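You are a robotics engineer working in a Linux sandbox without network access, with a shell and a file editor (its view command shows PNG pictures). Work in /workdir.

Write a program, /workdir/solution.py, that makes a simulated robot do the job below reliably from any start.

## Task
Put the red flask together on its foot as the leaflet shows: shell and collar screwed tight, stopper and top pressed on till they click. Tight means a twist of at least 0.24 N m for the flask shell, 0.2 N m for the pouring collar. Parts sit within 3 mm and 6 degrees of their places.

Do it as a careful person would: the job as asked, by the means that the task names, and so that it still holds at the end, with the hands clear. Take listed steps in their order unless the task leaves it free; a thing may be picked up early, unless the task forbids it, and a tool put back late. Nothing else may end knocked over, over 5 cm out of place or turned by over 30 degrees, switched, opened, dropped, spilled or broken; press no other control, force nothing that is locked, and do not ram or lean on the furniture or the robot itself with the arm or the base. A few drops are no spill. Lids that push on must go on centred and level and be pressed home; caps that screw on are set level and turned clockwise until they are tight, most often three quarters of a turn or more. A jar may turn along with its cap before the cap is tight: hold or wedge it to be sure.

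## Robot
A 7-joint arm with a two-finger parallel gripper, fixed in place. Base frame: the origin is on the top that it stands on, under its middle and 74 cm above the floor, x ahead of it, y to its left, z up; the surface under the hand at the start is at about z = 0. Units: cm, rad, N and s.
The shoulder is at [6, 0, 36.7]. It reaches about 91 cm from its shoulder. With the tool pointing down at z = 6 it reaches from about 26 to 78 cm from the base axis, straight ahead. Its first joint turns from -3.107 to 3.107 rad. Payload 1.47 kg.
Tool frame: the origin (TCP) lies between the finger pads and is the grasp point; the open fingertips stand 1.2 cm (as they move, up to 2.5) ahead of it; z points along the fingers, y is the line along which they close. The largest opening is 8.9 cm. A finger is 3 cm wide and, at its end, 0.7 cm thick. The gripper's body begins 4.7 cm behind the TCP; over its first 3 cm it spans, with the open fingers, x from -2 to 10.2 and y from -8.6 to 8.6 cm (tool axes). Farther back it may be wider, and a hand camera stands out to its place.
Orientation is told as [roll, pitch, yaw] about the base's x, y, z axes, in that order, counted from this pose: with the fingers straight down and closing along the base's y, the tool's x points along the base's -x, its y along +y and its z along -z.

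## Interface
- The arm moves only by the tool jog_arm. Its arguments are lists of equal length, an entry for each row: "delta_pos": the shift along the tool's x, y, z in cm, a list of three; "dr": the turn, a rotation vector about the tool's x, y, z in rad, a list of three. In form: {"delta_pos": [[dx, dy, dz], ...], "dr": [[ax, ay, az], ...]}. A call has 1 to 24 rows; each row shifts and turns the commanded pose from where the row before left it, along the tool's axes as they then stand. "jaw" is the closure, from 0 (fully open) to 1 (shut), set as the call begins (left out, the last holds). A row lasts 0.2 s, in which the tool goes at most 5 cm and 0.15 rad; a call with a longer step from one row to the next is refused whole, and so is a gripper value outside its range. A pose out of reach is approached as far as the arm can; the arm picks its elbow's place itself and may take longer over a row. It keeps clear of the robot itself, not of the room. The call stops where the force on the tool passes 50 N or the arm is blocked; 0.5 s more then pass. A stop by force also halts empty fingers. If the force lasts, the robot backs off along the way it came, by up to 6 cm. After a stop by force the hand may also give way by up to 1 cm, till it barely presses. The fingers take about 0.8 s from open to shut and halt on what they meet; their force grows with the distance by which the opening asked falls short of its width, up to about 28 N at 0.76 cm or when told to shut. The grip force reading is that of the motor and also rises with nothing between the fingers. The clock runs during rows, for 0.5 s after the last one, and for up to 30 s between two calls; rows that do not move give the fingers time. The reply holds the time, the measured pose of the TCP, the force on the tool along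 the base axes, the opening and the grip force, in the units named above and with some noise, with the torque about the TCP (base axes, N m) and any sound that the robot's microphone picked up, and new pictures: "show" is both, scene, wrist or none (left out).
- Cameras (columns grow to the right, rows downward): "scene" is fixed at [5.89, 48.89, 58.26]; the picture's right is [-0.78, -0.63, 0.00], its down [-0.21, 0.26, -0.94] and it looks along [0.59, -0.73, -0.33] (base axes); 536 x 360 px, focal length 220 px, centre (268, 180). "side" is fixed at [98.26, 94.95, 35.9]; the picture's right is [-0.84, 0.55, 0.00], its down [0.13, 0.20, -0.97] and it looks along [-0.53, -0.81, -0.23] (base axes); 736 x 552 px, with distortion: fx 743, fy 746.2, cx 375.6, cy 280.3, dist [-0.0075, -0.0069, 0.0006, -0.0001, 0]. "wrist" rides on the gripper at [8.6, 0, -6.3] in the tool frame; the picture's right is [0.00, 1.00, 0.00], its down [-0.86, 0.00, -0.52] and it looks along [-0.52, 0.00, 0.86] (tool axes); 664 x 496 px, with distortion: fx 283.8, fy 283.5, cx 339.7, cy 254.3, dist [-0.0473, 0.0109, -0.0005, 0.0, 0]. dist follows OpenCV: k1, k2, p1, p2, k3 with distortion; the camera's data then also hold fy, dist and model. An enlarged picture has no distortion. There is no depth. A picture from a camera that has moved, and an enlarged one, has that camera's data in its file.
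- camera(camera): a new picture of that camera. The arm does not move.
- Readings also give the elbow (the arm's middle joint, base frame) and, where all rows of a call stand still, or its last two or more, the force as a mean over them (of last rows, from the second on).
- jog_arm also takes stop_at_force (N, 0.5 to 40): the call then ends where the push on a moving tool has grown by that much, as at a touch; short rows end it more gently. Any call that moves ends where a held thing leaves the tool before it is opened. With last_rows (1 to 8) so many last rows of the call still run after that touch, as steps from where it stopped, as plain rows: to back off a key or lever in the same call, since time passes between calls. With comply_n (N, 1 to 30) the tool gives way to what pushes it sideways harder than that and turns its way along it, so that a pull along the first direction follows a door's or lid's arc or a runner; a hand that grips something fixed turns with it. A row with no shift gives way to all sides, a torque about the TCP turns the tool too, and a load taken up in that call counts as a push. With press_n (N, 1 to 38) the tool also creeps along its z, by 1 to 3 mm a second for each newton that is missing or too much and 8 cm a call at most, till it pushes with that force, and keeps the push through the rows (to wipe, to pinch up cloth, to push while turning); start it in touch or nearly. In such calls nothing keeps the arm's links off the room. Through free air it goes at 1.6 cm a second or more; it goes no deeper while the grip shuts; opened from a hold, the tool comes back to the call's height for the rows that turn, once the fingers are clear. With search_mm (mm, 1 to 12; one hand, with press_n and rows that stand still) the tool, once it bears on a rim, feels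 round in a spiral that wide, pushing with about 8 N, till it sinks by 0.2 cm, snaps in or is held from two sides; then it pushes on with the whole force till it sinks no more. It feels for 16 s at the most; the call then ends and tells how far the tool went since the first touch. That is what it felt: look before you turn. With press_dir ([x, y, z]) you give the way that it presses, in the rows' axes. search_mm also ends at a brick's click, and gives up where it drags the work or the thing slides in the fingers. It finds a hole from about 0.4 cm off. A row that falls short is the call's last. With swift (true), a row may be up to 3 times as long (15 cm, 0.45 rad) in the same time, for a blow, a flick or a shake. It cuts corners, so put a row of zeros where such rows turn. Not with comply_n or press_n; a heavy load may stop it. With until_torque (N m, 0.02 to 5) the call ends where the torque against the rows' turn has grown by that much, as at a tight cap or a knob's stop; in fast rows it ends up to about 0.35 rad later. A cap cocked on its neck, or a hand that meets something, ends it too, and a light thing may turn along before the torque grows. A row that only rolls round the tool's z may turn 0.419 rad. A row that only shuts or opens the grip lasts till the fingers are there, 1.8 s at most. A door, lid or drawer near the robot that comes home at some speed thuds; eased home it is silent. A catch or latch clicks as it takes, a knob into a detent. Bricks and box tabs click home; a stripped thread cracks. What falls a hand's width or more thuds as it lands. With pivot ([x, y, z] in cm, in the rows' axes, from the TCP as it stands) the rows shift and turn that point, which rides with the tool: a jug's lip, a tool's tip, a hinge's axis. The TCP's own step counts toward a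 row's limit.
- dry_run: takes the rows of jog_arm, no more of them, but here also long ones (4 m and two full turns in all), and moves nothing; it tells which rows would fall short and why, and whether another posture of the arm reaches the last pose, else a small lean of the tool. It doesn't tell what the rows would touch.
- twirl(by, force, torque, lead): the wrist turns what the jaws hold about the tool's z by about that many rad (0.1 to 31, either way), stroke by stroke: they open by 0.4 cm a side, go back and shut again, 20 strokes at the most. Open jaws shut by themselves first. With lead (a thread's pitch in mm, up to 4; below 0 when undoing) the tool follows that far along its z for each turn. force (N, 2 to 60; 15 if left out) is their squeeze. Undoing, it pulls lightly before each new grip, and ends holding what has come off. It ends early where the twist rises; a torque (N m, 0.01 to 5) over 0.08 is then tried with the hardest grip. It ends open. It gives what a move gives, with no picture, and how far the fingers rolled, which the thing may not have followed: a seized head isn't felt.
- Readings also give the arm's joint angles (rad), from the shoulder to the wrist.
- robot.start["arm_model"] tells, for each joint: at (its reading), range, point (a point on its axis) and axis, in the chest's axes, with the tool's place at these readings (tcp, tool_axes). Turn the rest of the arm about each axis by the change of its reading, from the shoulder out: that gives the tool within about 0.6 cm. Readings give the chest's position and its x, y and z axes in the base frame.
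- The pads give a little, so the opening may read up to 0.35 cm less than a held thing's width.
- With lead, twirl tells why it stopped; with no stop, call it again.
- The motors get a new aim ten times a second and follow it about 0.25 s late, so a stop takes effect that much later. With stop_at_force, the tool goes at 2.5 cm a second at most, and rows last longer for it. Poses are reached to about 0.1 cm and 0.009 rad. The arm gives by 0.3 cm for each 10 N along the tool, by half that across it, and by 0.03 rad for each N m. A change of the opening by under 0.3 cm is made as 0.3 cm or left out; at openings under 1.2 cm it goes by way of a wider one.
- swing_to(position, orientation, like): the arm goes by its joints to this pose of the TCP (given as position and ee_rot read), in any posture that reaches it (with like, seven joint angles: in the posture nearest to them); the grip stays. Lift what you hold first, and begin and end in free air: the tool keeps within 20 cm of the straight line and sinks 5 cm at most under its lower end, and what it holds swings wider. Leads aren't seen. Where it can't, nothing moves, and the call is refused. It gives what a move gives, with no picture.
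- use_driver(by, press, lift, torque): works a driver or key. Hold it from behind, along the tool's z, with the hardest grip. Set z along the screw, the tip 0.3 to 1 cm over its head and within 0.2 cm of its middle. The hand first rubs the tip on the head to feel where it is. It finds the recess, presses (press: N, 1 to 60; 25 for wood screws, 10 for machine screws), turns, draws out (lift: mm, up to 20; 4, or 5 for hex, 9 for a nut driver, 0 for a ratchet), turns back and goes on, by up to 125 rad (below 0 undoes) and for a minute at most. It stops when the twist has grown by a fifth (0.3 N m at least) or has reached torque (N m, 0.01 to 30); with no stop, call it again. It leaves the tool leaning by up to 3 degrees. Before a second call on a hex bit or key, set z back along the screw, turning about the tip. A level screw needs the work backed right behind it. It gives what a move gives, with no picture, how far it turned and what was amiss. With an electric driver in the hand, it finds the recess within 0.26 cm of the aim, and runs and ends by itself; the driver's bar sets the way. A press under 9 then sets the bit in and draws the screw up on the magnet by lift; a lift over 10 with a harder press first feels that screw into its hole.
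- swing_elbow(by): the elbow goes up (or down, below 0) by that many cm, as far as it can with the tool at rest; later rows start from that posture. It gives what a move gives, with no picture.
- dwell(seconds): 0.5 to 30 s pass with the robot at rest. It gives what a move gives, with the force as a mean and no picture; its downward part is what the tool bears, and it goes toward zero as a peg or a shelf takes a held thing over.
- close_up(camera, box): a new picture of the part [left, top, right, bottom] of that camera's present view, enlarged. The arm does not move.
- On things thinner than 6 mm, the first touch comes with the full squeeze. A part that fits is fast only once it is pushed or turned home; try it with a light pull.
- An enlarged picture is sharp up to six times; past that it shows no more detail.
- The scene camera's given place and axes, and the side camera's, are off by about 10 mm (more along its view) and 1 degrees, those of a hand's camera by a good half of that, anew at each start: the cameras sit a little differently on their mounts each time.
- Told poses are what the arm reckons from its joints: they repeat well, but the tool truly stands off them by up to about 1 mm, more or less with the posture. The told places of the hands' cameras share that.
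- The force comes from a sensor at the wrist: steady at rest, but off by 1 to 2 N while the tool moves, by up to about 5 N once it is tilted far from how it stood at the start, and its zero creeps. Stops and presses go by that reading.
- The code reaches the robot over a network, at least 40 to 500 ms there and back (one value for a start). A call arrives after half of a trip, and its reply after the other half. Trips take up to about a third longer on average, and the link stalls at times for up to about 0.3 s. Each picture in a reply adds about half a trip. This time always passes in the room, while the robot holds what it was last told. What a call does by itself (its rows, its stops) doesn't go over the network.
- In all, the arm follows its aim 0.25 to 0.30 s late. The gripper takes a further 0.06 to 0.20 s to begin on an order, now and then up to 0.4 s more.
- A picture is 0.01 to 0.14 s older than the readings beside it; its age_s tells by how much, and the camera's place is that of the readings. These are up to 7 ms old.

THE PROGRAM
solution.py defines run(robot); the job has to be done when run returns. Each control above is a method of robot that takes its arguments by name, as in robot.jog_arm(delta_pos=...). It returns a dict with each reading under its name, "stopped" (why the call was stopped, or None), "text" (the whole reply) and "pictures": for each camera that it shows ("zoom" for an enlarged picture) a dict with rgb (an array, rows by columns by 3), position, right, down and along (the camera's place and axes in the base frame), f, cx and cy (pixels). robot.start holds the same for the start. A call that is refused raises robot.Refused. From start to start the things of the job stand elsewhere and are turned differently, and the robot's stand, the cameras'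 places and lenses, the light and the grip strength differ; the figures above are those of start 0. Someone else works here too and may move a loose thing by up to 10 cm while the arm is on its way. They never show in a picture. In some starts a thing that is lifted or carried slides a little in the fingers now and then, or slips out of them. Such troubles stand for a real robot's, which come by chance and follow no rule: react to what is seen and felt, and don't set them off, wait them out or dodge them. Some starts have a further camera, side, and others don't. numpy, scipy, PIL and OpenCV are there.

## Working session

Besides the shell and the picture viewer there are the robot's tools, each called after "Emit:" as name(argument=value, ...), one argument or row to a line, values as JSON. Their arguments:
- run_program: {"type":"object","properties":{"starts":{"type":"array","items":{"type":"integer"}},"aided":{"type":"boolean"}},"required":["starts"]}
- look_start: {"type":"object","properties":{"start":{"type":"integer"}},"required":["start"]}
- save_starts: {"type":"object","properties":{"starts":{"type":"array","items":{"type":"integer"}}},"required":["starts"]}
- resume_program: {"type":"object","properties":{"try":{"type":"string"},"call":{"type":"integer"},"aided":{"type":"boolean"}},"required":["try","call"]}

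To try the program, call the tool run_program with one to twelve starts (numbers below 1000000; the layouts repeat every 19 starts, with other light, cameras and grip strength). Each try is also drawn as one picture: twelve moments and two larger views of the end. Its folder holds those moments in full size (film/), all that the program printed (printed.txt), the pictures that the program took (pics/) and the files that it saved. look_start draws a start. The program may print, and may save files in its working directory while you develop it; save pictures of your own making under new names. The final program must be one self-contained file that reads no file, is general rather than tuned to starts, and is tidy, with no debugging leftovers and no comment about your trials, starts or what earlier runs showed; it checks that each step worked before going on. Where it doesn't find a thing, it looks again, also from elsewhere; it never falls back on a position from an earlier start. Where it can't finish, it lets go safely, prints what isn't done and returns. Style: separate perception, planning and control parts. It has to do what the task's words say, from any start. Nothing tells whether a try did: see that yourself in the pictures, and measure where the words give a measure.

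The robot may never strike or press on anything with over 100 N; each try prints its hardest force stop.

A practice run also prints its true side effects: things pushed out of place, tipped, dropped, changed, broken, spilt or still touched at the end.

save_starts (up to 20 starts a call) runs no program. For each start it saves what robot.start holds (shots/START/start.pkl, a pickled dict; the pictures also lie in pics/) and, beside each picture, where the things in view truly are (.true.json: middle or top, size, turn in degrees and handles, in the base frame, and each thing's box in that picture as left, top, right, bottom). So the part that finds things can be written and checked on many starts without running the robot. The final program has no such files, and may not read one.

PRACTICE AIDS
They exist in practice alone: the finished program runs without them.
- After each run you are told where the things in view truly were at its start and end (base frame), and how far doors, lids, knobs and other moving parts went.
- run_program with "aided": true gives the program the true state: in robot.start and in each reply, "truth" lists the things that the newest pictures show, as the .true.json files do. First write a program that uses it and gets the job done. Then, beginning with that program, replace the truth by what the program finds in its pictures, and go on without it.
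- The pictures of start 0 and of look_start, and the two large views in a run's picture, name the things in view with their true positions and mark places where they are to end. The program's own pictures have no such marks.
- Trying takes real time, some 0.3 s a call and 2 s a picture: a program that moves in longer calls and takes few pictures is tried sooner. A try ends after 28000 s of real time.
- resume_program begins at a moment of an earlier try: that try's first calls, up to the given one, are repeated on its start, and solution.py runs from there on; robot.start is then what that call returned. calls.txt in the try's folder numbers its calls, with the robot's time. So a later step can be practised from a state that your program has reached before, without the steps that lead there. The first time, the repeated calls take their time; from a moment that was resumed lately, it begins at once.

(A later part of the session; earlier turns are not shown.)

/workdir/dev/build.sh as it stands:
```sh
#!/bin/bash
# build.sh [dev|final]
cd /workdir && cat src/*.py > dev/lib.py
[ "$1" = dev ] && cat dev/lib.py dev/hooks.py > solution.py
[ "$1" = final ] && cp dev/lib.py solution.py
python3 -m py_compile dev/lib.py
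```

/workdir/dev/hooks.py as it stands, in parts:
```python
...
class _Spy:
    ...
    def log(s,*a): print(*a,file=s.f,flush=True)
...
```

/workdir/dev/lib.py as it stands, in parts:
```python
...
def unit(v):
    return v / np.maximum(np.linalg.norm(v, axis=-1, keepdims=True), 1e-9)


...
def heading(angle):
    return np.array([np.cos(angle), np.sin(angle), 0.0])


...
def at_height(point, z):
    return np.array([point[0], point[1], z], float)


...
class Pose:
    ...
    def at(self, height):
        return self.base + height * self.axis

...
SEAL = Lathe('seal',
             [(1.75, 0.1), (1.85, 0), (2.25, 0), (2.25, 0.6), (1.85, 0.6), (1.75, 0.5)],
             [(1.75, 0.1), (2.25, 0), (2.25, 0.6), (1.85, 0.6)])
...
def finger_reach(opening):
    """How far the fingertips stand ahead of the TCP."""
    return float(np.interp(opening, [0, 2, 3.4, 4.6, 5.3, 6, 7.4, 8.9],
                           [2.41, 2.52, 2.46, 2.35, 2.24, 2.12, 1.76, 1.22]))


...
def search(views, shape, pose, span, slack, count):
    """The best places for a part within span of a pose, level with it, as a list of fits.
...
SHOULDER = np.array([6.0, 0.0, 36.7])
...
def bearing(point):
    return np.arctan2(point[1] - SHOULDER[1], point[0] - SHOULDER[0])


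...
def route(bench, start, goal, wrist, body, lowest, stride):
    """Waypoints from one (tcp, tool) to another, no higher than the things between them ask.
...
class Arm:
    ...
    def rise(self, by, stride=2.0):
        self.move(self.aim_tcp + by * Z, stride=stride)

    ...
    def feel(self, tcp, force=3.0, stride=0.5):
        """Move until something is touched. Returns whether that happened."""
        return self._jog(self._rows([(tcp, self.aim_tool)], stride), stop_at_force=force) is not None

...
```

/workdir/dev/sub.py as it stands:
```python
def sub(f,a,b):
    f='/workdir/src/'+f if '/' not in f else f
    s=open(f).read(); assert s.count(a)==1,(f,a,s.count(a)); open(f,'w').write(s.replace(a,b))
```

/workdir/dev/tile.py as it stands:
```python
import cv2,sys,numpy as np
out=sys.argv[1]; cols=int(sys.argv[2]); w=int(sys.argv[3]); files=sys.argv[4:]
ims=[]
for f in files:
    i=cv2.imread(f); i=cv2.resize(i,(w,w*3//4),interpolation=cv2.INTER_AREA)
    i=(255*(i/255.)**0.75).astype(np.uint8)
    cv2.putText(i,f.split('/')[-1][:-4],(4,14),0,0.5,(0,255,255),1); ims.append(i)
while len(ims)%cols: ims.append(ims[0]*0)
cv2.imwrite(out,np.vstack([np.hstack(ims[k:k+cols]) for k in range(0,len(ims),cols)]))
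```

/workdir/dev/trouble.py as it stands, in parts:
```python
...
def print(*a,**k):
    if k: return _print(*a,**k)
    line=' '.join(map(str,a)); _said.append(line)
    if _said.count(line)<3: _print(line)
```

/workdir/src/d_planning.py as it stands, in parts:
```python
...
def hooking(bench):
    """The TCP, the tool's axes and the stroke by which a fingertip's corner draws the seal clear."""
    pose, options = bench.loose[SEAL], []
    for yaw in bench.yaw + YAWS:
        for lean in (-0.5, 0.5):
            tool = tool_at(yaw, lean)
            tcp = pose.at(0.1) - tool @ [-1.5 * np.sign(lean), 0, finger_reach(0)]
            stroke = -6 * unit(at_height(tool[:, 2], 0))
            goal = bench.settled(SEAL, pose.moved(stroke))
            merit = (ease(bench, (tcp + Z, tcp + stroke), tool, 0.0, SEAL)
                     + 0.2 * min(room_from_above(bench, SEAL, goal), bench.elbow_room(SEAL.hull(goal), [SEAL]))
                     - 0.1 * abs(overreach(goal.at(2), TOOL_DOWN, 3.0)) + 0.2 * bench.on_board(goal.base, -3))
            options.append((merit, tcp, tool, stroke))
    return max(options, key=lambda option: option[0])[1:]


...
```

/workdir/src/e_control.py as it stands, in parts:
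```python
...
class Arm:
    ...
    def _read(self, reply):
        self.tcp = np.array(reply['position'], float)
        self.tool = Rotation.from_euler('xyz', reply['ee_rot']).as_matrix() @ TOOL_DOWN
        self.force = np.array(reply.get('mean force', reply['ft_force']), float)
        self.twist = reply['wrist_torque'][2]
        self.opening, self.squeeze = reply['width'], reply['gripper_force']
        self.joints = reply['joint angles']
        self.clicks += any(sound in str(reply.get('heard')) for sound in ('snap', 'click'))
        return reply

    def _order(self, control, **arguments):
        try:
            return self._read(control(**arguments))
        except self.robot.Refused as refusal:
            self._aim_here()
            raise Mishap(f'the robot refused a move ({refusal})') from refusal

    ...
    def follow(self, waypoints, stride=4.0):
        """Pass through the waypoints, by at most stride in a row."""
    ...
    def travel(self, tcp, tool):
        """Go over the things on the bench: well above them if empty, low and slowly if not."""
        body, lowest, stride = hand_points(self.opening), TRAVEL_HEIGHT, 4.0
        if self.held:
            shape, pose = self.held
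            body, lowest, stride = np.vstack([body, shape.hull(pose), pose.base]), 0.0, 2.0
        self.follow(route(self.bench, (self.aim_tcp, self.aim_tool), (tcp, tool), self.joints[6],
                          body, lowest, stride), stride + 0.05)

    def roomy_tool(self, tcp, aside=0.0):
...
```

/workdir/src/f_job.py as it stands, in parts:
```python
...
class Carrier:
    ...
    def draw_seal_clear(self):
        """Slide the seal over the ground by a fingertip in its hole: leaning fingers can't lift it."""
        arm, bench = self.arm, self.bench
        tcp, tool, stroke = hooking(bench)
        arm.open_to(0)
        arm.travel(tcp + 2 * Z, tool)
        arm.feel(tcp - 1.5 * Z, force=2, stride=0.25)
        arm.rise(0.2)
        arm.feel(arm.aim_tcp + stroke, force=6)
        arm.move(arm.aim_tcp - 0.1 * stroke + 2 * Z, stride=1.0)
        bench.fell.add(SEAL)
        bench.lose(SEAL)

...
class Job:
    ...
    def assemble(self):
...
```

Emit:
resume_program(
  try="037_start5",
  call=37,
  aided=true,
)

```text
start 5: the program ran to its end; ended at 566 s after 327 calls; force stops 0; side effects: none; picture: runs/047_start5/film.png
truly, at the start (base frame, cm): rubber cushion middle [54.0, 25.2, 3.3], turned -135.0 degrees; glass liner middle [44.4, -1.3, 9.3], turned -135.0 degrees; neck seal middle [60.7, 31.3, 3.7], turned -135.0 degrees; flask shell middle [36.6, -9.1, 9.8], turned -135.0 degrees; pouring collar middle [35.6, 7.6, 3.7], turned -135.0 degrees; flask stopper middle [29.2, 1.2, 4.2], turned -135.0 degrees; flask top middle [63.9, 21.0, 4.8], turned -135.0 degrees
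truly, at the end (base frame, cm): rubber cushion middle [53.2, 28.7, 3.3], turned -79.0 degrees; glass liner middle [42.6, 1.2, 9.3], turned -143.0 degrees; neck seal middle [60.7, 31.3, 3.7], turned -135.0 degrees; flask shell middle [32.1, -9.5, 9.8], turned -131.0 degrees; pouring collar middle [34.2, 9.7, 3.7], turned 31.0 degrees; flask stopper middle [46.9, 22.4, 4.0], turned 56.0 degrees; flask top middle [63.9, 21.0, 4.8], turned -135.0 degrees; flask foot middle [49.0, 11.8, 3.5], turned -135.0 degrees; flask board middle [49.0, 11.8, 1.8], turned -135.0 degrees; flask leaflet middle [84.9, 11.0, 13.3], turned -133.0 degrees
41]
   taken [ 0.   0.1 -0.1  2.7  0.3  0.7 -3. ] [15. -0. 65.]
    flask stopper [19.0, -2.0, 4.2] [2.4, 6.0] 0 -147.0
   placed [-0.2 -0.8 -0.2  3.   0.   1.4 -2.8] [-12.   2.  61.]
  found [19.  -2.   2.4] True
  MISHAP it is no longer where it was
  found [28.4 -3.5  3.6] True
    flask stopper [46.9, 22.4, 4.0] [1.2, 6.7] 77 56.0
   rescued [-0.2  0.   0.8  2.4 -0.7  0.6 -1.6] [11.  3. 66.]
     -> [-0.2  0.   0.8  2.4 -0.7  0.6 -1.6] [11.  3. 66.] None [ 0.09 -0.02 -0.08]
collar (22, 0) awkward True [-0.79  0.41]
   taken [-0.3  0.3  0.4  2.5  0.   0.7 -2.8] [20. -2. 63.]
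     -> [-0.3  0.3  0.4  2.5  0.   0.7 -2.8] [20. -2. 63.] None [ 0.02  0.08 -0.08]
    pouring collar [22.0, 0.1, 3.7] [2.4, 5.0] 0 -150.0
   placed [-0.4 -0.7  0.2  2.9  0.2  1.3 -3. ] [-7.  6. 63.]
  found [22.   0.1  2.5] True
    pouring collar [34.2, 9.7, 3.7] [2.4, 5.0] 0 31.0
   rescued [ 0.2 -0.6  0.4  2.9 -0.3  0.7  1.5] [-6. -0. 64.]
     -> [ 0.4 -0.5  0.2  2.9 -0.4  0.7  1.7] [-4. -3. 64.] None [-0.05  0.09 -0.08]
shell (23, -4) awkward True [-0.79  0.28]
   taken [ 1.2 -0.7 -1.5  2.4 -0.5  1.3 -2.3] [  4. -20.  59.]
     -> [ 1.1 -0.1 -1.5  2.4  0.1  1.1 -2.8] [10. -5. 66.] None [-0.01  0.01 -0.05]
    flask shell [22.9, -4.0, 9.8] [2.4, 17.2] 0 -131.0
   placed [ 0.4 -0.8 -0.8  2.8 -0.3  1.3 -2.4] [-10. -11.  59.]
     -> [-0.3 -0.6 -0.1  2.8  0.1  1.3 -2.8] [-6.  3. 64.] None [ 0.   -0.   -0.05]
  found [23.  -3.9  2.5] True
    flask shell [32.1, -9.5, 9.8] [2.4, 17.2] 0 -131.0
   rescued [-0.3 -0.3 -0.1  2.6  0.1  1.1 -2.8] [ 2.  1. 66.]
liner (24, -3) awkward True [-0.79  0.28]
   taken [-0.2  0.3  0.   2.2  0.2  1.  -2.9] [20. -2. 63.]
    glass liner [24.0, -2.9, 9.3] [2.4, 16.1] 0 -142.0
   placed [-0.2 -0.6 -0.1  2.8  0.1  1.3 -2.8] [-5.  2. 64.]
  found [23.9 -3.   2.4] True
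    glass liner [42.6, 1.2, 9.3] [2.4, 16.1] 0 -143.0
   rescued [-0.2 -0.   0.1  2.4  0.2  1.  -2.6] [10. -0. 66.]
top (21, -2) awkward True [-2.36 -0.41]
  SETUP MISHAP the arm did not get there (out of reach)
  found [63.9 20.9  2.4] False
cushion (21, -2) awkward True [-2.36 -0.41]
   taken [ 0.1  0.9  0.4  1.4 -0.1  1.2 -2.6] [32.  6. 50.]
    rubber cushion [21.0, -2.0, 3.3] [2.4, 4.2] 0 -170.0
   placed [-0.5 -0.7  0.1  2.9  0.2  1.3 -3. ] [-7.  7. 63.]
  found [21.  -2.   2.4] True
    rubber cushion [53.2, 28.7, 3.3] [2.4, 4.2] 0 -79.0
   rescued [ 0.1  0.4  0.7  1.9 -0.8  1.  -1.2] [22.  5. 61.]
     -> [ 0.2  0.4  0.5  1.9 -0.8  1.  -1.2] [21.  6. 62.] None [-0.08 -0.04  0.08]
```

```bash
cd /workdir && d=runs/047_start5; grep -v "GLANCE" $d/log.txt | awk '/== rescue stopper/{f=1} f{print; n++} n>52{exit}' | cut -c1-200 | sed 's/F=.*w=/w=/'
```

```text
== rescue stopper (call 29)
30 jog_a jaw=0.39 n=1 t=100.9 p=[47.62,13.27,32.29] e=[-0.003,-0.004,-0.787] w=5.39 g=0.0 j=[-0.0,-0.1,0.3,2.2,0.0,1.1,-2.1] el=[8,2,66]
31 jog_a n=21 t=105.7 p=[20.79,-1.16,23.0] e=[0.007,-0.41,-2.758] w=5.39 g=0.0 j=[-0.3,-0.8,0.4,2.9,0.1,1.3,-0.5] el=[-10,6,61]
   TRUEMOVE flask stopper [19.0, -2.0, 4.2] [20.1, -2.1, 4.2] 2 during rubber cushion
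33 jog_a n=4 t=107.4 p=[20.75,-1.25,10.49] e=[0.005,-0.417,-2.754] w=5.39 g=0.1 j=[-0.4,-0.2,0.6,3.0,0.0,0.7,-0.3] el=[5,4,66]
   TRUEMOVE flask stopper [20.1, -2.1, 4.2] [24.4, -2.8, 4.4] 47 during rubber cushion
   FIT@34 stopper 0.13 ev -53 base [18.93, -1.73, 2.44] axis [0.0, 0.0, 1.0] moved [0.07, -0.27, -0.03] err [-5.47, 1.07, -0.16] tilt 47
!! rescue Mishap('it is no longer where it was')
== let_go (call 34)
   TRUEMOVE flask stopper [24.4, -2.8, 4.4] [26.7, -3.2, 4.0] 77 during rubber cushion
35 jog_a jaw=0.23 n=1 t=108.7 p=[20.78,-1.25,10.49] e=[0.007,-0.412,-2.754] w=6.89 g=0.0 j=[-0.4,-0.2,0.6,3.0,0.0,0.7,-0.3] el=[5,4,66]
36 jog_a n=7 t=110.7 p=[20.7,-1.13,23.08] e=[0.005,-0.412,-2.752] w=6.89 g=0.1 j=[-0.3,-0.8,0.4,2.9,0.1,1.3,-0.5] el=[-10,7,61]
== locate stopper (call 36)
37 jog_a jaw=0.0 n=1 t=111.9 p=[20.7,-1.13,23.06] e=[0.005,-0.414,-2.752] w=8.89 g=0.1 j=[-0.3,-0.8,0.4,2.9,0.1,1.3,-0.5] el=[-10,7,61]
38 jog_a n=21 t=116.7 p=[37.8,3.37,32.42] e=[-0.002,-0.005,-0.784] w=8.89 g=0.0 j=[0.1,-0.5,-0.0,2.5,-0.0,1.1,-2.2] el=[-4,-1,65]
40 jog_a n=8 t=119.9 p=[57.52,23.05,32.27] e=[-0.003,-0.007,-0.784] w=8.89 g=0.1 j=[0.3,0.3,0.2,1.6,-0.1,1.2,-1.9] el=[20,5,63]
42 jog_a n=4 t=122.2 p=[47.7,13.26,32.42] e=[-0.005,-0.004,-0.785] w=8.89 g=0.1 j=[0.2,-0.1,0.1,2.2,0.0,1.1,-2.1] el=[8,1,66]
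== likely_places stopper    (call 43)
   PLACES [(27.3, -2.0, 2.4, 0.0, 0.0, 1.0)]
   FIT@44 stopper 0.20 ev -40 base [27.13, -2.34, 2.44] axis [0.0, 0.0, 1.0] moved [-0.11, -0.35, -0.01] err [0.43, 0.86, 0.24] tilt 77
45 jog_a n=10 t=126.4 p=[28.28,-1.96,23.01] e=[0.0,-0.004,-0.785] w=8.89 g=0.0 j=[-0.0,-0.8,-0.1,3.0,-0.1,1.0,-2.4] el=[-12,0,60]
   FIT@46 stopper 0.23 ev -30 base [26.02, -2.99, 2.44] axis [0.0, 0.0, 1.0] moved [0.22, -1.59, -0.01] err [-0.68, 0.21, 0.24] tilt 77
== find_on_flask stopper (call 46)
47 jog_a jaw=0.0 n=1 t=128.3 p=[28.28,-2.06,23.07] e=[-0.004,-0.003,-0.785] w=8.89 g=0.0 j=[-0.0,-0.8,-0.1,3.0,-0.1,1.0,-2.4] el=[-12,0,60]
48 jog_a n=15 t=132.0 p=[37.75,3.31,32.41] e=[0.003,0.0,-2.388] w=8.89 g=0.1 j=[-0.3,-0.6,0.3,2.5,0.2,1.1,-0.8] el=[-4,5,64]
50 jog_a n=8 t=134.3 p=[57.72,23.11,32.3] e=[0.005,-0.005,-2.388] w=8.89 g=0.1 j=[-0.1,0.4,0.6,1.6,-0.2,1.2,-0.2] el=[21,2,62]
52 jog_a n=4 t=135.9 p=[47.66,13.17,32.3] e=[0.003,0.0,-2.388] w=8.89 g=0.0 j=[-0.3,-0.1,0.6,2.2,0.1,1.1,-0.5] el=[8,2,66]
== likely_places stopper    (call 53)
   PLACES [(26.1, -3.2, 6.0, 0.0, 0.0, -1.0)]
54 jog_a n=15 t=143.4 p=[28.14,-3.44,23.07] e=[0.002,-0.003,-0.784] w=8.89 g=0.1 j=[-0.2,-0.8,0.0,3.0,0.0,1.0,-2.5] el=[-12,3,60]
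   FIT@55 stopper 0.22 ev -31 base [25.55, -3.19, 5.96] axis [0.164, -0.005, -0.986] moved [0.4, -0.37, 0.07] err [-0.85, 0.0, 0.18] tilt 77
== find_on_flask stopper (call 55)
== likely_places stopper    (call 55)
   PLACES [(48.5, 12.4, 3.6, 0.4, 0.2, 0.9), (49.7, 12.9, 6.7, -0.6, -0.2, -0.8), (49.3, 13.5, 6.7, -0.0, -0.6, -0.8), (49.1, 12.2, 6.6, 0.0, -0.1, -1.0), (49.2, 10.8, 4.0, 0.1, 0.7, 0.7), (48.3, 13.3
56 jog_a n=7 t=160.4 p=[49.43,12.8,22.98] e=[-0.003,-0.005,-0.787] w=8.89 g=0.0 j=[-0.0,0.1,0.3,2.3,-0.0,0.8,-2.0] el=[13,2,66]
   FIT@57 stopper 0.35 ev -11 base [47.1, 12.38, 5.85] axis [0.276, 0.293, 0.915] moved [1.02, -1.01, -2.21] err [20.9, 16.11, 3.49] tilt 77
   FIT@58 stopper 0.37 ev -6 base [47.1, 12.39, 5.99] axis [0.265, 0.304, 0.915] moved [0.01, 0.01, -0.14] err [20.88, 16.14, 3.64] tilt 77
   FIT@59 stopper 0.26 ev -23 base [47.98, 12.97, 9.27] axis [-0.28, -0.236, -0.931] moved [-0.25, -0.41, -0.13] err [20.78, 15.75, 3.6] tilt 77
60 jog_a n=1 t=163.1 p=[48.84,12.65,22.96] e=[-0.003,-0.005,-0.787] w=8.89 g=0.1 j=[-0.0,0.1,0.3,2.3,-0.0,0.8,-2.0] el=[13,2,66]
   FIT@61 stopper 0.24 ev -31 base [49.72, 12.19, 6.98] axis [-0.678, -0.143, -0.721] moved [-0.5, -0.5, -0.26] err [21.8, 15.14, 1.69] tilt 77
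62 jog_a n=1 t=164.3 p=[49.45,12.49,22.95] e=[-0.003,-0.003,-0.787] w=8.89 g=0.0 j=[-0.0,0.1,0.3,2.3,-0.0,0.8,-2.0] el=[13,1,66]
   FIT@63 stopper 0.21 ev -31 base [49.26, 13.4, 6.61] axis [0.023, -0.61, -0.792] moved [0.0, -0.08, 0.12] err [22.6, 15.5, 1.18] tilt 77
64 jog_a n=1 t=165.5 p=[49.25,12.09,22.96] e=[-0.003,-0.005,-0.787] w=8.89 g=0.0 j=[-0.0,0.1,0.3,2.3,-0.0,0.8,-2.1] el=[13,1,66]
   FIT@65 stopper 0.22 ev -28 base [47.4, 12.81, 6.86] axis [0.153, -0.105, -0.983] moved [1.61, -0.8, -0.23] err [20.97, 15.82, 1.09] tilt 77
66 jog_a n=1 t=166.7 p=[49.7,12.08,22.95] e=[-0.003,-0.003,-0.787] w=8.89 g=0.0 j=[-0.0,0.1,0.3,2.2,-0.0,0.8,-2.1] el=[13,1,66]
   FIT@67 stopper 0.24 ev -29 base [48.03, 9.74, 4.36] axis [-0.046, 0.631, 0.775] moved [0.12, -1.6, -0.38] err [21.25, 14.08, 1.76] tilt 77
68 jog_a n=1 t=167.9 p=[49.25,12.29,22.95] e=[-0.003,-0.005,-0.787] w=8.89 g=0.0 j=[-0.0,0.1,0.3,2.3,-0.0,0.8,-2.0] el=[13,1,66]
   FIT@69 stopper 0.24 ev -27 base [47.32, 11.85, 6.63] axis [0.44, -0.534, -0.722] moved [-0.38, -1.69, -0.21] err [21.42, 14.09, 1.33] tilt 77
70 jog_a n=1 t=169.0 p=[48.66,12.35,22.91] e=[-0.003,-0.005,-0.787] w=8.89 g=0.0 j=[-0.0,0.1,0.3,2.3,-0.0,0.8,-2.0] el=[13,1,66]
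   FIT@71 stopper 0.27 ev -27 base [49.25, 11.58, 7.17] axis [-0.624, 0.298, -0.723] moved [0.39, -0.24, -0.77] err [21.43, 15.32, 1.87] tilt 77
72 jog_a n=1 t=170.2 p=[49.3,12.04,22.95] e=[-0.003,-0.005,-0.787] w=8.89 g=0.1 j=[-0.0,0.1,0.3,2.3,-0.0,0.8,-2.1] el=[13,1,66]
   FIT@73 stopper 0.22 ev -35 base [48.93, 11.52, 7.11] axis [-0.435, 0.194, -0.879] moved [0.48, -0.44, -0.31] err [21.45, 15.07, 1.53] tilt 77
74 jog_a n=1 t=171.4 p=[50.21,13.3,22.92] e=[-0.005,-0.005,-0.787] w=8.89 g=0.1 j=[0.0,0.1,0.3,2.2,-0.1,0.8,-2.0] el=[14,2,65]
```

```bash
cd /workdir && python3 - <<'E'
import sys; sys.path.insert(0,'dev')
from sub import sub
f='e_control.py'
sub(f,'''        self.joints = reply['joint angles']
''','''        self.joints, self.elbow = reply['joint angles'], np.array(reply['elbow'], float)
''')
sub(f,'''        self.follow(route(self.bench, (self.aim_tcp, self.aim_tool), (tcp, tool), self.joints[6],
                          body, lowest, stride), stride + 0.05)
''','''        self.raise_elbow()
        self.follow(route(self.bench, (self.aim_tcp, self.aim_tool), (tcp, tool), self.joints[6],
                          body, lowest, stride), stride + 0.05)
        self.raise_elbow()

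    def raise_elbow(self):
        """Bring the elbow back up if it has drifted aside, where there may be furniture."""
        if abs((self.elbow - SHOULDER) @ heading(bearing(self.tcp) + np.pi / 2)) > 10:
            with suppress(Mishap):
                self._order(self.robot.swing_elbow, by=20)
''')
E
dev/build.sh dev
cat > dev/elb.py <<'E'
import sys,glob,re,numpy as np
for d in sorted(glob.glob('/workdir/runs/'+sys.argv[1]+'*')):
    cur='';best={};sw=[];on=False
    for l in open(d+'/log.txt'):
        if l.startswith('== '): cur=' '.join(l.split()[1:3])
        if cur.startswith('pick'): on=True
        m=re.search(r'p=\[(.*?)\].* j=\[(.*?)\] el=\[(.*?)\]',l)
        if m and on:
            p,j,e=[np.array(eval(g)) for g in m.groups()]; b=np.arctan2(p[1],p[0]-6)
            lat=-(e[0]-6)*np.sin(b)+e[1]*np.cos(b)
            if abs(lat)>abs(best.get(cur,(0,))[0]): best[cur]=(round(lat),int(e[1]),float(j[6]))
            if 'swing' in l: sw.append(l.split()[0]+l.split()[2][:3])
    print(d.split('/')[-1],{k:v for k,v in best.items() if abs(v[0])>6},sw)
E
```

```text
(no output)
```

Emit:
run_program(
  starts=[204,202,203],
  aided=true,
)

```text
start 204: the program ran to its end; ended at 548 s after 320 calls; force stops 0; side effects: none; picture: runs/048_start204/film.png
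truly, at the start (base frame, cm): rubber cushion middle [54.0, 25.2, 3.3], turned -135.0 degrees; glass liner middle [44.4, -1.3, 9.3], turned -135.0 degrees; neck seal middle [60.7, 31.3, 3.7], turned -135.0 degrees; flask shell middle [36.6, -9.1, 9.8], turned -135.0 degrees; pouring collar middle [35.6, 7.6, 3.7], turned -135.0 degrees; flask stopper middle [29.2, 1.2, 4.2], turned -135.0 degrees; flask top middle [63.9, 21.0, 4.8], turned -135.0 degrees
truly, at the end (base frame, cm): rubber cushion middle [49.0, 11.8, 3.8], turned -137.0 degrees; glass liner middle [48.9, 11.8, 10.2], turned -70.0 degrees; neck seal middle [49.0, 11.8, 15.9], turned -138.0 degrees; flask shell middle [49.0, 11.8, 10.8], turned -136.0 degrees; pouring collar middle [49.0, 11.8, 17.9], turned 178.0 degrees; flask stopper middle [49.0, 11.8, 19.1], turned -135.0 degrees; flask top middle [49.0, 11.8, 19.5], turned -139.0 degrees; flask foot middle [49.0, 11.8, 3.5], turned -137.0 degrees; flask board middle [49.0, 11.8, 1.8], turned -135.0 degrees; flask leaflet middle [86.8, 11.4, 13.3], turned -135.0 degrees
The cushion: it is not seen in the fingers; looking again.
The flask is assembled.

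start 202: the program ran to its end; ended at 562 s after 302 calls; force stops 0; side effects: none; picture: runs/048_start202/film.png
truly, at the start (base frame, cm): rubber cushion middle [50.4, 21.7, 3.3], turned -135.0 degrees; glass liner middle [40.9, -4.8, 9.3], turned -135.0 degrees; neck seal middle [57.1, 27.7, 3.7], turned -135.0 degrees; flask shell middle [33.1, -12.6, 9.8], turned -135.0 degrees; pouring collar middle [32.0, 4.0, 3.7], turned -135.0 degrees; flask stopper middle [25.7, -2.3, 4.2], turned -135.0 degrees; flask top middle [60.3, 17.5, 4.8], turned -135.0 degrees; flask foot middle [45.5, 8.3, 3.5], turned -135.0 degrees; flask board middle [45.5, 8.3, 1.8], turned -135.0 degrees
truly, at the end (base frame, cm): rubber cushion middle [45.5, 8.2, 3.8], turned -137.0 degrees; glass liner middle [45.4, 8.3, 10.2], turned -72.0 degrees; neck seal middle [45.5, 8.3, 15.9], turned -139.0 degrees; flask shell middle [45.5, 8.3, 10.8], turned -135.0 degrees; pouring collar middle [45.5, 8.3, 17.9], turned -128.0 degrees; flask stopper middle [45.5, 8.3, 19.1], turned -135.0 degrees; flask top middle [45.5, 8.3, 19.5], turned -134.0 degrees; flask foot middle [45.5, 8.3, 3.5], turned -136.0 degrees; flask board middle [45.5, 8.3, 1.8], turned -135.0 degrees; flask leaflet middle [84.6, 10.6, 13.3], turned -134.0 degrees
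The flask is assembled.

start 203: the program ran to its end; ended at 635 s after 316 calls; force stops 0; side effects: none; picture: runs/048_start203/film.png
truly, at the start (base frame, cm): rubber cushion middle [54.0, 18.2, 3.3], turned -135.0 degrees; glass liner middle [44.4, -8.4, 9.3], turned -135.0 degrees; neck seal middle [60.7, 24.2, 3.7], turned -135.0 degrees; flask shell middle [36.6, -16.1, 9.8], turned -135.0 degrees; pouring collar middle [35.6, 0.5, 3.7], turned -135.0 degrees; flask stopper middle [29.2, -5.9, 4.2], turned -135.0 degrees; flask top middle [63.9, 13.9, 4.8], turned -135.0 degrees; flask foot middle [49.0, 4.7, 3.5], turned -135.0 degrees; flask board middle [49.0, 4.7, 1.8], turned -135.0 degrees
truly, at the end (base frame, cm): rubber cushion middle [49.0, 4.7, 3.8], turned -136.0 degrees; glass liner middle [49.1, 4.8, 10.2], turned -72.0 degrees; neck seal middle [49.2, 4.7, 15.9], turned -139.0 degrees; flask shell middle [49.0, 4.7, 10.8], turned -139.0 degrees; pouring collar middle [49.0, 4.7, 17.9], turned -140.0 degrees; flask stopper middle [49.0, 4.7, 19.1], turned -135.0 degrees; flask top middle [49.0, 4.7, 19.5], turned -135.0 degrees; flask foot middle [49.0, 4.7, 3.5], turned -137.0 degrees; flask board middle [49.0, 4.7, 1.8], turned -135.0 degrees; flask leaflet middle [87.3, 6.8, 13.3], turned -135.0 degrees
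The collar: it is no longer where it was; looking again.
The flask is assembled.
```

```bash
cd /workdir; python3 dev/elb.py 048; awk '/== pick stopper/{f=1} f{print; n++} n>16{exit}' runs/048_start202/log.txt | grep -v "GLANCE\|FIT" | sed 's/e=.*w=/w=/' | cut -c1-170;  awk '/== pick shell/{f=1} f{print; n++} n>22{exit}' runs/048_start203/log.txt | grep -v "GLANCE\|FIT" | sed 's/F=.*w=/w=/' | cut -c1-170
```

```text
048_start202 {'pick top': (9, 15, -2.4)} []
048_start203 {} []
048_start204 {} []
== pick stopper (call 227)
228 jog_a jaw=0.39 n=1 t=462.6 p=[45.48,8.22,23.91] w=5.4 g=0.1 j=[0.2,-0.1,0.0,2.4,0.0,0.8,-2.1] el=[8,0,66]
229 jog_a n=7 t=464.8 p=[25.85,-2.37,22.99] w=5.4 g=0.0 j=[0.0,-1.0,-0.2,3.1,-0.2,1.1,-2.4] el=[-16,-1,57]
232 jog_a n=4 t=467.4 p=[25.86,-2.36,10.68] w=5.4 g=0.0 j=[0.3,-0.4,-0.7,3.1,-0.7,0.4,-2.0] el=[1,-5,66]
234 jog_a n=1 t=468.8 p=[25.72,-2.4,10.68] w=5.4 g=0.1 j=[0.3,-0.4,-0.7,3.2,-0.7,0.4,-2.0] el=[1,-5,66]
235 jog_a stop_at_forcw=5.4 g=0.0 j=[0.4,0.0,-0.7,3.1,-0.5,-0.0,-2.1] el=[11,-1,66]
237 jog_a n=1 t=472.7 p=[25.75,-2.38,6.89] w=5.4 g=0.1 j=[0.4,0.0,-0.7,3.1,-0.5,-0.0,-2.2] el=[11,-1,66]
238 jog_a jaw=1.0 n=1 t=474.1 p=[25.73,-2.35,6.88] w=3.4 g=28.1 j=[0.4,0.0,-0.7,3.1,-0.5,-0.0,-2.2] el=[12,-1,66]
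239 jog_a n=7 t=476.3 p=[25.68,-2.31,8.59] w=3.4 g=27.8 j=[0.4,-0.2,-0.8,3.1,-0.8,0.2,-2.0] el=[6,-4,66]
== set_on stopper (call 241)
242 jog_a n=21 t=482.2 p=[45.52,8.32,25.13] w=3.4 g=28.2 j=[1.0,-0.2,-0.8,2.4,-0.2,0.9,-2.0] el=[9,-3,66]
== pick shell (call 140)
141 jog_a jaw=0.29 n=1 t=222.8 p=[49.01,4.89,21.3] e=[0.002,0.0,-0.787] w=6.28 g=0.1 j=[-0.3,0.0,0.4,2.3,-0.0,0.7,-2.2] el=[13,0,66]
142 jog_a n=8 t=225.5 p=[36.76,-15.94,23.03] e=[0.002,0.002,-0.784] w=6.28 g=0.1 j=[-0.5,-0.3,-0.0,2.6,0.0,0.8,-2.8] el=[4,1,66]
144 jog_a n=1 t=227.8 p=[36.82,-15.95,21.85] e=[0.0,0.002,-0.784] w=6.28 g=0.1 j=[-0.5,-0.2,-0.0,2.6,0.0,0.7,-2.8] el=[4,1,66]
146 jog_a n=1 t=229.9 p=[36.58,-16.02,21.86] e=[0.0,0.002,-0.784] w=6.28 g=0.1 j=[-0.5,-0.2,-0.0,2.6,0.0,0.8,-2.8] el=[4,1,66]
147 jog_a stop_at_force=4 n=8 t=232.4 p=[36.6,-16.01,18.21] e=[0.0,0.002,-0.784] w=6.28 g=0.1 j=[-0.5,-0.1,-0.0,2.7,-0.0,0.6,-2.8] el=[7,-1,66]
149 jog_a jaw=1.0 n=1 t=235.6 p=[36.6,-16.02,18.23] e=[0.0,0.002,-0.784] w=4.28 g=27.3 j=[-0.5,-0.1,-0.0,2.7,-0.0,0.6,-2.8] el=[7,-1,66]
150 jog_a n=7 t=238.0 p=[36.58,-15.98,19.99] e=[0.0,0.002,-0.784] w=4.28 g=28.3 j=[-0.5,-0.2,-0.0,2.7,-0.0,0.7,-2.8] el=[5,0,66]
== set_on shell (call 152)
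153 jog_a n=22 t=245.2 p=[48.99,4.82,34.34] e=[0.011,0.0,-0.783] w=4.28 g=27.9 j=[-0.2,-0.1,0.3,2.1,0.1,1.1,-2.3] el=[7,2,66]
155 jog_a n=1 t=247.4 p=[48.95,4.89,33.29] e=[0.009,-0.004,-0.784] w=4.28 g=27.3 j=[-0.2,-0.1,0.3,2.2,0.1,1.1,-2.3] el=[7,2,66]
156 jog_a stop_at_force=3 n=24 t=253.2 p=[48.87,4.78,21.53] e=[0.009,-0.004,-0.784] w=4.28 g=27.5 j=[-0.2,0.0,0.3,2.4,-0.0,0.7,-2.2] el=[12,0,66]
157 jog_a stop_at_force=3 n=6 t=255.0 p=[48.95,4.77,20.3] e=[0.007,-0.004,-0.784] w=4.28 g=27.9 j=[-0.2,0.1,0.3,2.4,-0.0,0.7,-2.2] el=[13,0,66] TOUCH
158 jog_a jaw=0.35 n=1 t=256.5 p=[48.94,4.78,20.29] e=[0.007,-0.004,-0.784] w=5.8 g=0.0 j=[-0.2,0.1,0.3,2.4,-0.0,0.7,-2.2] el=[13,0,66]
159 jog_a n=2 t=257.8 p=[48.88,4.79,23.14] e=[0.002,0.001,-0.783] w=5.8 g=0.1 j=[-0.2,0.0,0.3,2.3,0.0,0.8,-2.2] el=[12,0,66]
== fasten shell  (call 160)
```

```bash
cd /workdir && python3 dev/res.py 037_start9 318
```

```text
(no output)
```

Emit:
resume_program(
  try="037_start9",
  call=318,
  aided=true,
)

```text
start 9: the program ran to its end; ended at 1167 s after 303 calls; force stops 0; side effects: none; picture: runs/049_start9/film.png
truly, at the start (base frame, cm): rubber cushion middle [54.0, 18.2, 3.3], turned -135.0 degrees; glass liner middle [44.4, -8.4, 9.3], turned -135.0 degrees; neck seal middle [60.7, 24.2, 3.7], turned -135.0 degrees; flask shell middle [36.6, -16.1, 9.8], turned -135.0 degrees; pouring collar middle [35.6, 0.5, 3.7], turned -135.0 degrees; flask stopper middle [29.2, -5.9, 4.2], turned -135.0 degrees; flask top middle [63.9, 13.9, 4.8], turned -135.0 degrees; flask foot middle [49.0, 4.7, 3.5], turned -135.0 degrees; flask board middle [49.0, 4.7, 1.8], turned -135.0 degrees
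truly, at the end (base frame, cm): rubber cushion middle [49.1, 4.7, 3.8], turned -100.0 degrees; glass liner middle [49.1, 4.7, 10.2], turned -33.0 degrees; neck seal middle [52.0, 9.6, 3.3], turned -137.0 degrees; flask shell middle [36.6, -16.1, 9.8], turned -135.0 degrees; pouring collar middle [32.8, 0.1, 3.7], turned -128.0 degrees; flask stopper middle [29.2, -5.9, 4.2], turned -135.0 degrees; flask top middle [63.9, 13.9, 4.8], turned -135.0 degrees; flask foot middle [49.1, 4.8, 3.5], turned -135.0 degrees; flask board middle [49.0, 4.7, 1.8], turned -135.0 degrees; flask leaflet middle [87.7, 5.1, 13.3], turned -134.0 degrees
STUCK too many tries
```

```bash
cd /workdir && d=runs/049_start9; grep -v GLANCE $d/log.txt | head -42 | sed 's/Tz=.*w=/w=/; s/ j=.*el=[^ ]*//' | cut -c1-190; ls $d/fit* | head -4; python3 dev/tile.py /tmp/t.png 3 500 $(ls $d/fit* | head -3)
```

```text
== rescue seal (call 0)
== draw_seal_clear (call 0)
1 jog_a jaw=1.0 n=1 t=547.8 p=[49.03,4.6,21.92] e=[0.002,0.0,-0.785] F=[0.3,-0.3,0.1] w=0.0 g=20.6
2 jog_a n=15 t=551.6 p=[51.87,9.47,8.03] e=[-0.002,-0.506,-1.572] F=[0.2,-0.1,-0.1] w=0.0 g=20.8
3 jog_a stop_at_force=2 n=14 t=554.2 p=[51.99,9.47,6.2] e=[-0.002,-0.504,-1.573] F=[0.2,-0.1,0.1] w=0.0 g=20.3 TOUCH
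4 jog_a n=1 t=555.0 p=[51.93,9.38,6.41] e=[-0.002,-0.504,-1.573] F=[0.2,-0.2,-0.2] w=0.0 g=20.2
5 jog_a stop_at_force=6 n=12 t=558.1 p=[51.91,15.49,6.34] e=[-0.002,-0.506,-1.573] F=[0.1,-0.4,-0.1] w=0.0 g=20.1
6 jog_a n=3 t=559.4 p=[51.94,14.83,8.38] e=[-0.002,-0.504,-1.574] F=[0.3,-0.2,-0.3] w=0.0 g=20.3
== locate seal (call 6)
7 jog_a jaw=0.0 n=1 t=561.0 p=[51.95,14.84,8.39] e=[-0.002,-0.504,-1.574] F=[0.3,-0.2,-0.2] w=8.87 g=0.1
8 jog_a n=17 t=565.1 p=[37.72,-3.63,32.51] e=[0.0,0.002,-0.787] F=[0.3,-0.4,0.0] w=8.87 g=0.0
10 jog_a n=8 t=567.8 p=[57.56,16.15,32.43] e=[-0.004,0.003,-0.787] F=[0.0,-0.3,-0.2] w=8.87 g=0.1
12 jog_a n=4 t=569.7 p=[47.65,6.25,32.51] e=[0.0,0.004,-0.789] F=[0.2,-0.3,0.1] w=8.87 g=0.1
== likely_places seal    (call 13)
   PLACES [(51.9, 9.5, 2.5, 0.0, 0.0, 1.0), (60.7, 24.1, 2.5, 0.0, 0.0, 1.0), (27.5, -8.7, 1.1, 0.0, 0.0, 1.0), (53.7, -0.3, 3.5, 0.0, 0.0, 1.0), (59.5, 5.3, 3.5, 0.0, 0.0, 1.0)]
14 jog_a n=5 t=576.0 p=[51.92,9.55,22.88] e=[-0.005,0.005,-0.787] F=[-0.1,-0.3,-0.2] w=8.87 g=0.1
   FIT@15 seal 0.73 ev 73 base [51.98, 9.57, 3.1] axis [0.079, 0.262, 0.962] moved [0.02, 0.11, -0.61] err [0.0, 0.05, 0.09] tilt 17
   FIT@16 seal 0.75 ev 78 base [51.95, 9.58, 3.19] axis [0.074, 0.274, 0.959] moved [0.03, -0.01, -0.09] err [-0.03, 0.06, 0.18] tilt 17
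== rescue seal (call 16)
== draw_seal_clear (call 16)
17 jog_a jaw=1.0 n=1 t=579.6 p=[51.94,9.52,22.98] e=[-0.002,0.003,-0.787] F=[0.2,-0.2,0.0] w=0.0 g=22.7
18 jog_a n=14 t=583.2 p=[51.86,9.52,8.04] e=[-0.005,-0.504,-1.569] F=[-0.1,0.0,-0.2] w=0.0 g=22.9
19 jog_a stop_at_force=2 n=14 t=585.7 p=[51.9,9.53,6.22] e=[-0.005,-0.502,-1.567] F=[0.0,-0.2,0.6] w=0.0 g=22.9 TOUCH
20 jog_a n=1 t=586.6 p=[51.9,9.52,6.41] e=[-0.005,-0.502,-1.569] F=[0.1,-0.3,-0.2] w=0.0 g=22.1
21 jog_a stop_at_force=6 n=12 t=589.6 p=[51.9,15.48,6.41] e=[-0.006,-0.504,-1.568] F=[0.1,-0.3,-0.3] w=0.0 g=22.3
22 jog_a n=3 t=590.9 p=[51.92,14.89,8.42] e=[-0.006,-0.503,-1.568] F=[0.2,-0.2,-0.3] w=0.0 g=22.2
== locate seal (call 22)
23 jog_a jaw=0.0 n=1 t=592.6 p=[51.88,14.87,8.38] e=[-0.006,-0.503,-1.568] F=[0.2,-0.2,-0.5] w=8.87 g=0.1
24 jog_a n=17 t=596.7 p=[37.64,-3.68,32.54] e=[0.0,0.0,-0.782] F=[0.2,-0.2,0.1] w=8.87 g=0.0
26 jog_a n=8 t=599.4 p=[57.53,16.19,32.4] e=[-0.002,0.002,-0.782] F=[0.1,0.0,0.0] w=8.87 g=0.2
28 jog_a n=4 t=601.1 p=[47.51,6.19,32.46] e=[0.001,0.002,-0.782] F=[0.4,-0.2,0.1] w=8.87 g=0.1
== likely_places seal    (call 29)
   PLACES [(52.1, 9.5, 2.5, 0.0, 0.0, 1.0), (60.7, 24.1, 2.5, 0.0, 0.0, 1.0), (53.7, -0.3, 3.5, 0.0, 0.0, 1.0), (59.5, 5.3, 3.5, 0.0, 0.0, 1.0), (27.3, -8.7, 1.1, 0.0, 0.0, 1.0)]
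30 jog_a n=5 t=607.1 p=[52.14,9.53,22.97] e=[-0.002,0.002,-0.784] F=[0.3,-0.3,0.0] w=8.87 g=0.1
   FIT@31 seal 0.74 ev 74 base [51.95, 9.52, 3.08] axis [0.083, 0.268, 0.96] moved [0.15, -0.09, -0.59] err [-0.03, 0.0, 0.07] tilt 17
   FIT@32 seal 0.75 ev 78 base [51.94, 9.54, 3.16] axis [0.074, 0.273, 0.959] moved [0.02, 0.01, -0.08] err [-0.04, 0.02, 0.15] tilt 17
== rescue seal (call 32)
== draw_seal_clear (call 32)
33 jog_a jaw=1.0 n=1 t=610.8 p=[52.12,9.51,22.97] e=[0.0,0.002,-0.784] F=[0.2,-0.3,0.1] w=0.0 g=22.9
34 jog_a n=14 t=614.5 p=[51.86,9.4,8.01] e=[-0.003,-0.503,-1.572] F=[0.4,-0.4,-0.2] w=0.0 g=22.3
35 jog_a stop_at_force=2 n=14 t=617.0 p=[51.87,9.45,6.2] e=[-0.002,-0.501,-1.571] F=[0.2,0.0,0.3] w=0.0 g=22.5 TOUCH
36 jog_a n=1 t=617.9 p=[51.87,9.45,6.38] e=[-0.002,-0.501,-1.571] F=[0.4,-0.2,-0.1] w=0.0 g=22.5
runs/049_start9/fit_015_000.jpg
runs/049_start9/fit_016_001.jpg
runs/049_start9/fit_031_002.jpg
runs/049_start9/fit_032_003.jpg
```

View /tmp/t.png

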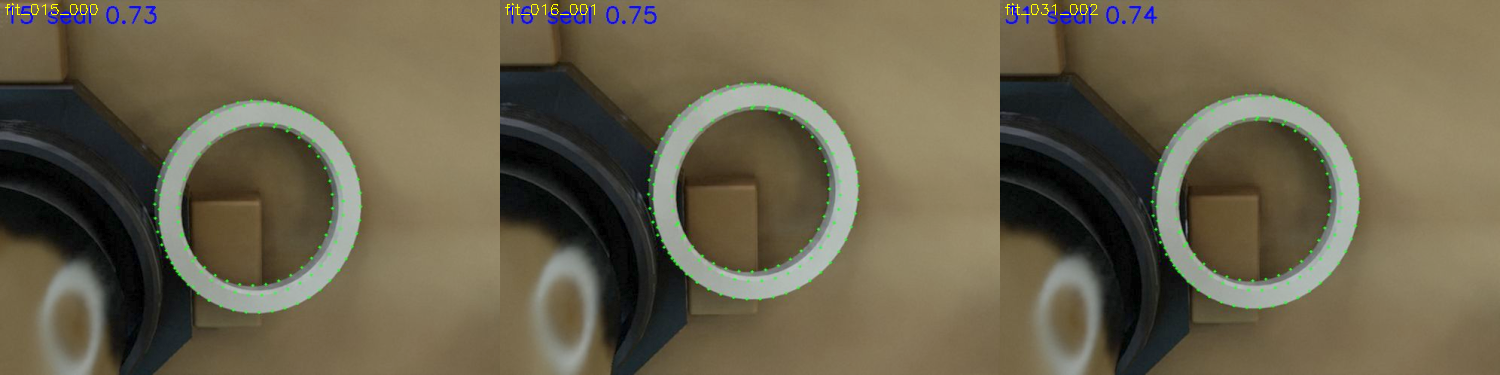

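```bash
cd /workdir && python3 - <<'E'
import sys; sys.path.insert(0,'dev')
from sub import sub
sub('f_job.py','''        arm.feel(tcp - 1.5 * Z, force=2, stride=0.25)
        arm.rise(0.2)
        arm.feel(arm.aim_tcp + stroke, force=6)
''','''        for share in (0.15, 0.25, 0.6):
            arm.feel(at_height(arm.aim_tcp, tcp[2] - 1.5), force=2, stride=0.25)
            arm.rise(0.15)
            arm.feel(arm.aim_tcp + share * stroke, force=6)
''')
f='d_planning.py'
sub(f,'''            tcp = pose.at(0.1) - tool @ [-1.5 * np.sign(lean), 0, finger_reach(0)]
            stroke = -6 * unit(at_height(tool[:, 2], 0))
''','''            stroke = -6 * unit(at_height(tool[:, 2], 0))
            tcp = pose.at(0.1) + 0.1 * stroke - tool @ [-1.5 * np.sign(lean), 0, finger_reach(0)]
''')
E
cat > /tmp/exp4.py <<'E'
def experiment(job,robot):
    job.to_do=[SEAL]; job.review=lambda:setattr(job,'shaken',False); job.STEPS_FOR_A_PART=14; job.assemble(); print('seal on')
E
python3 dev/res.py 037_start9 318 /tmp/exp4.py
```

```text
(no output)
```

Emit:
resume_program(
  try="037_start9",
  call=318,
  aided=true,
)

```text
start 9: the program ran to its end; ended at 820 s after 193 calls; force stops 0; side effects: none; picture: runs/050_start9/film.png
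truly, at the start (base frame, cm): rubber cushion middle [54.0, 18.2, 3.3], turned -135.0 degrees; glass liner middle [44.4, -8.4, 9.3], turned -135.0 degrees; neck seal middle [60.7, 24.2, 3.7], turned -135.0 degrees; flask shell middle [36.6, -16.1, 9.8], turned -135.0 degrees; pouring collar middle [35.6, 0.5, 3.7], turned -135.0 degrees; flask stopper middle [29.2, -5.9, 4.2], turned -135.0 degrees; flask top middle [63.9, 13.9, 4.8], turned -135.0 degrees; flask foot middle [49.0, 4.7, 3.5], turned -135.0 degrees; flask board middle [49.0, 4.7, 1.8], turned -135.0 degrees
truly, at the end (base frame, cm): rubber cushion middle [49.0, 4.8, 3.8], turned -103.0 degrees; glass liner middle [49.1, 4.7, 10.2], turned -33.0 degrees; neck seal middle [49.2, 4.7, 15.9], turned -120.0 degrees; flask shell middle [36.6, -16.1, 9.8], turned -135.0 degrees; pouring collar middle [32.8, 0.1, 3.7], turned -128.0 degrees; flask stopper middle [29.2, -5.9, 4.2], turned -135.0 degrees; flask top middle [63.9, 13.9, 4.8], turned -135.0 degrees; flask foot middle [49.0, 4.8, 3.5], turned -135.0 degrees; flask board middle [49.0, 4.7, 1.8], turned -135.0 degrees; flask leaflet middle [87.7, 5.1, 13.3], turned -134.0 degrees
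The seal: it is not seen in the fingers; looking again.
The seal: it is no longer seen on the flask; looking again.
seal on
```

```bash
cd /workdir && ls && cat dev/build.sh && wc -l src/*.py && ls -t runs 2>/dev/null | head; ls -d */ | head -30
```

```text
__pycache__
dev
pics
runs
shots
solution.py
src
start0
#!/bin/bash
# build.sh [dev|final]
cd /workdir && cat src/*.py > dev/lib.py
[ "$1" = dev ] && cat dev/lib.py dev/hooks.py > solution.py
[ "$1" = final ] && cp dev/lib.py solution.py
python3 -m py_compile dev/lib.py
   49 src/a_head.py
  117 src/b_shapes.py
   65 src/b_shapes2.py
  398 src/c_perception.py
  391 src/d_planning.py
  200 src/e_control.py
  606 src/f_job.py
 1826 total
050_start9
049_start9
048_start203
048_start202
048_start204
047_start5
046_start5
045_start0
044_start204
044_start206
__pycache__/
dev/
pics/
runs/
shots/
src/
start0/
```

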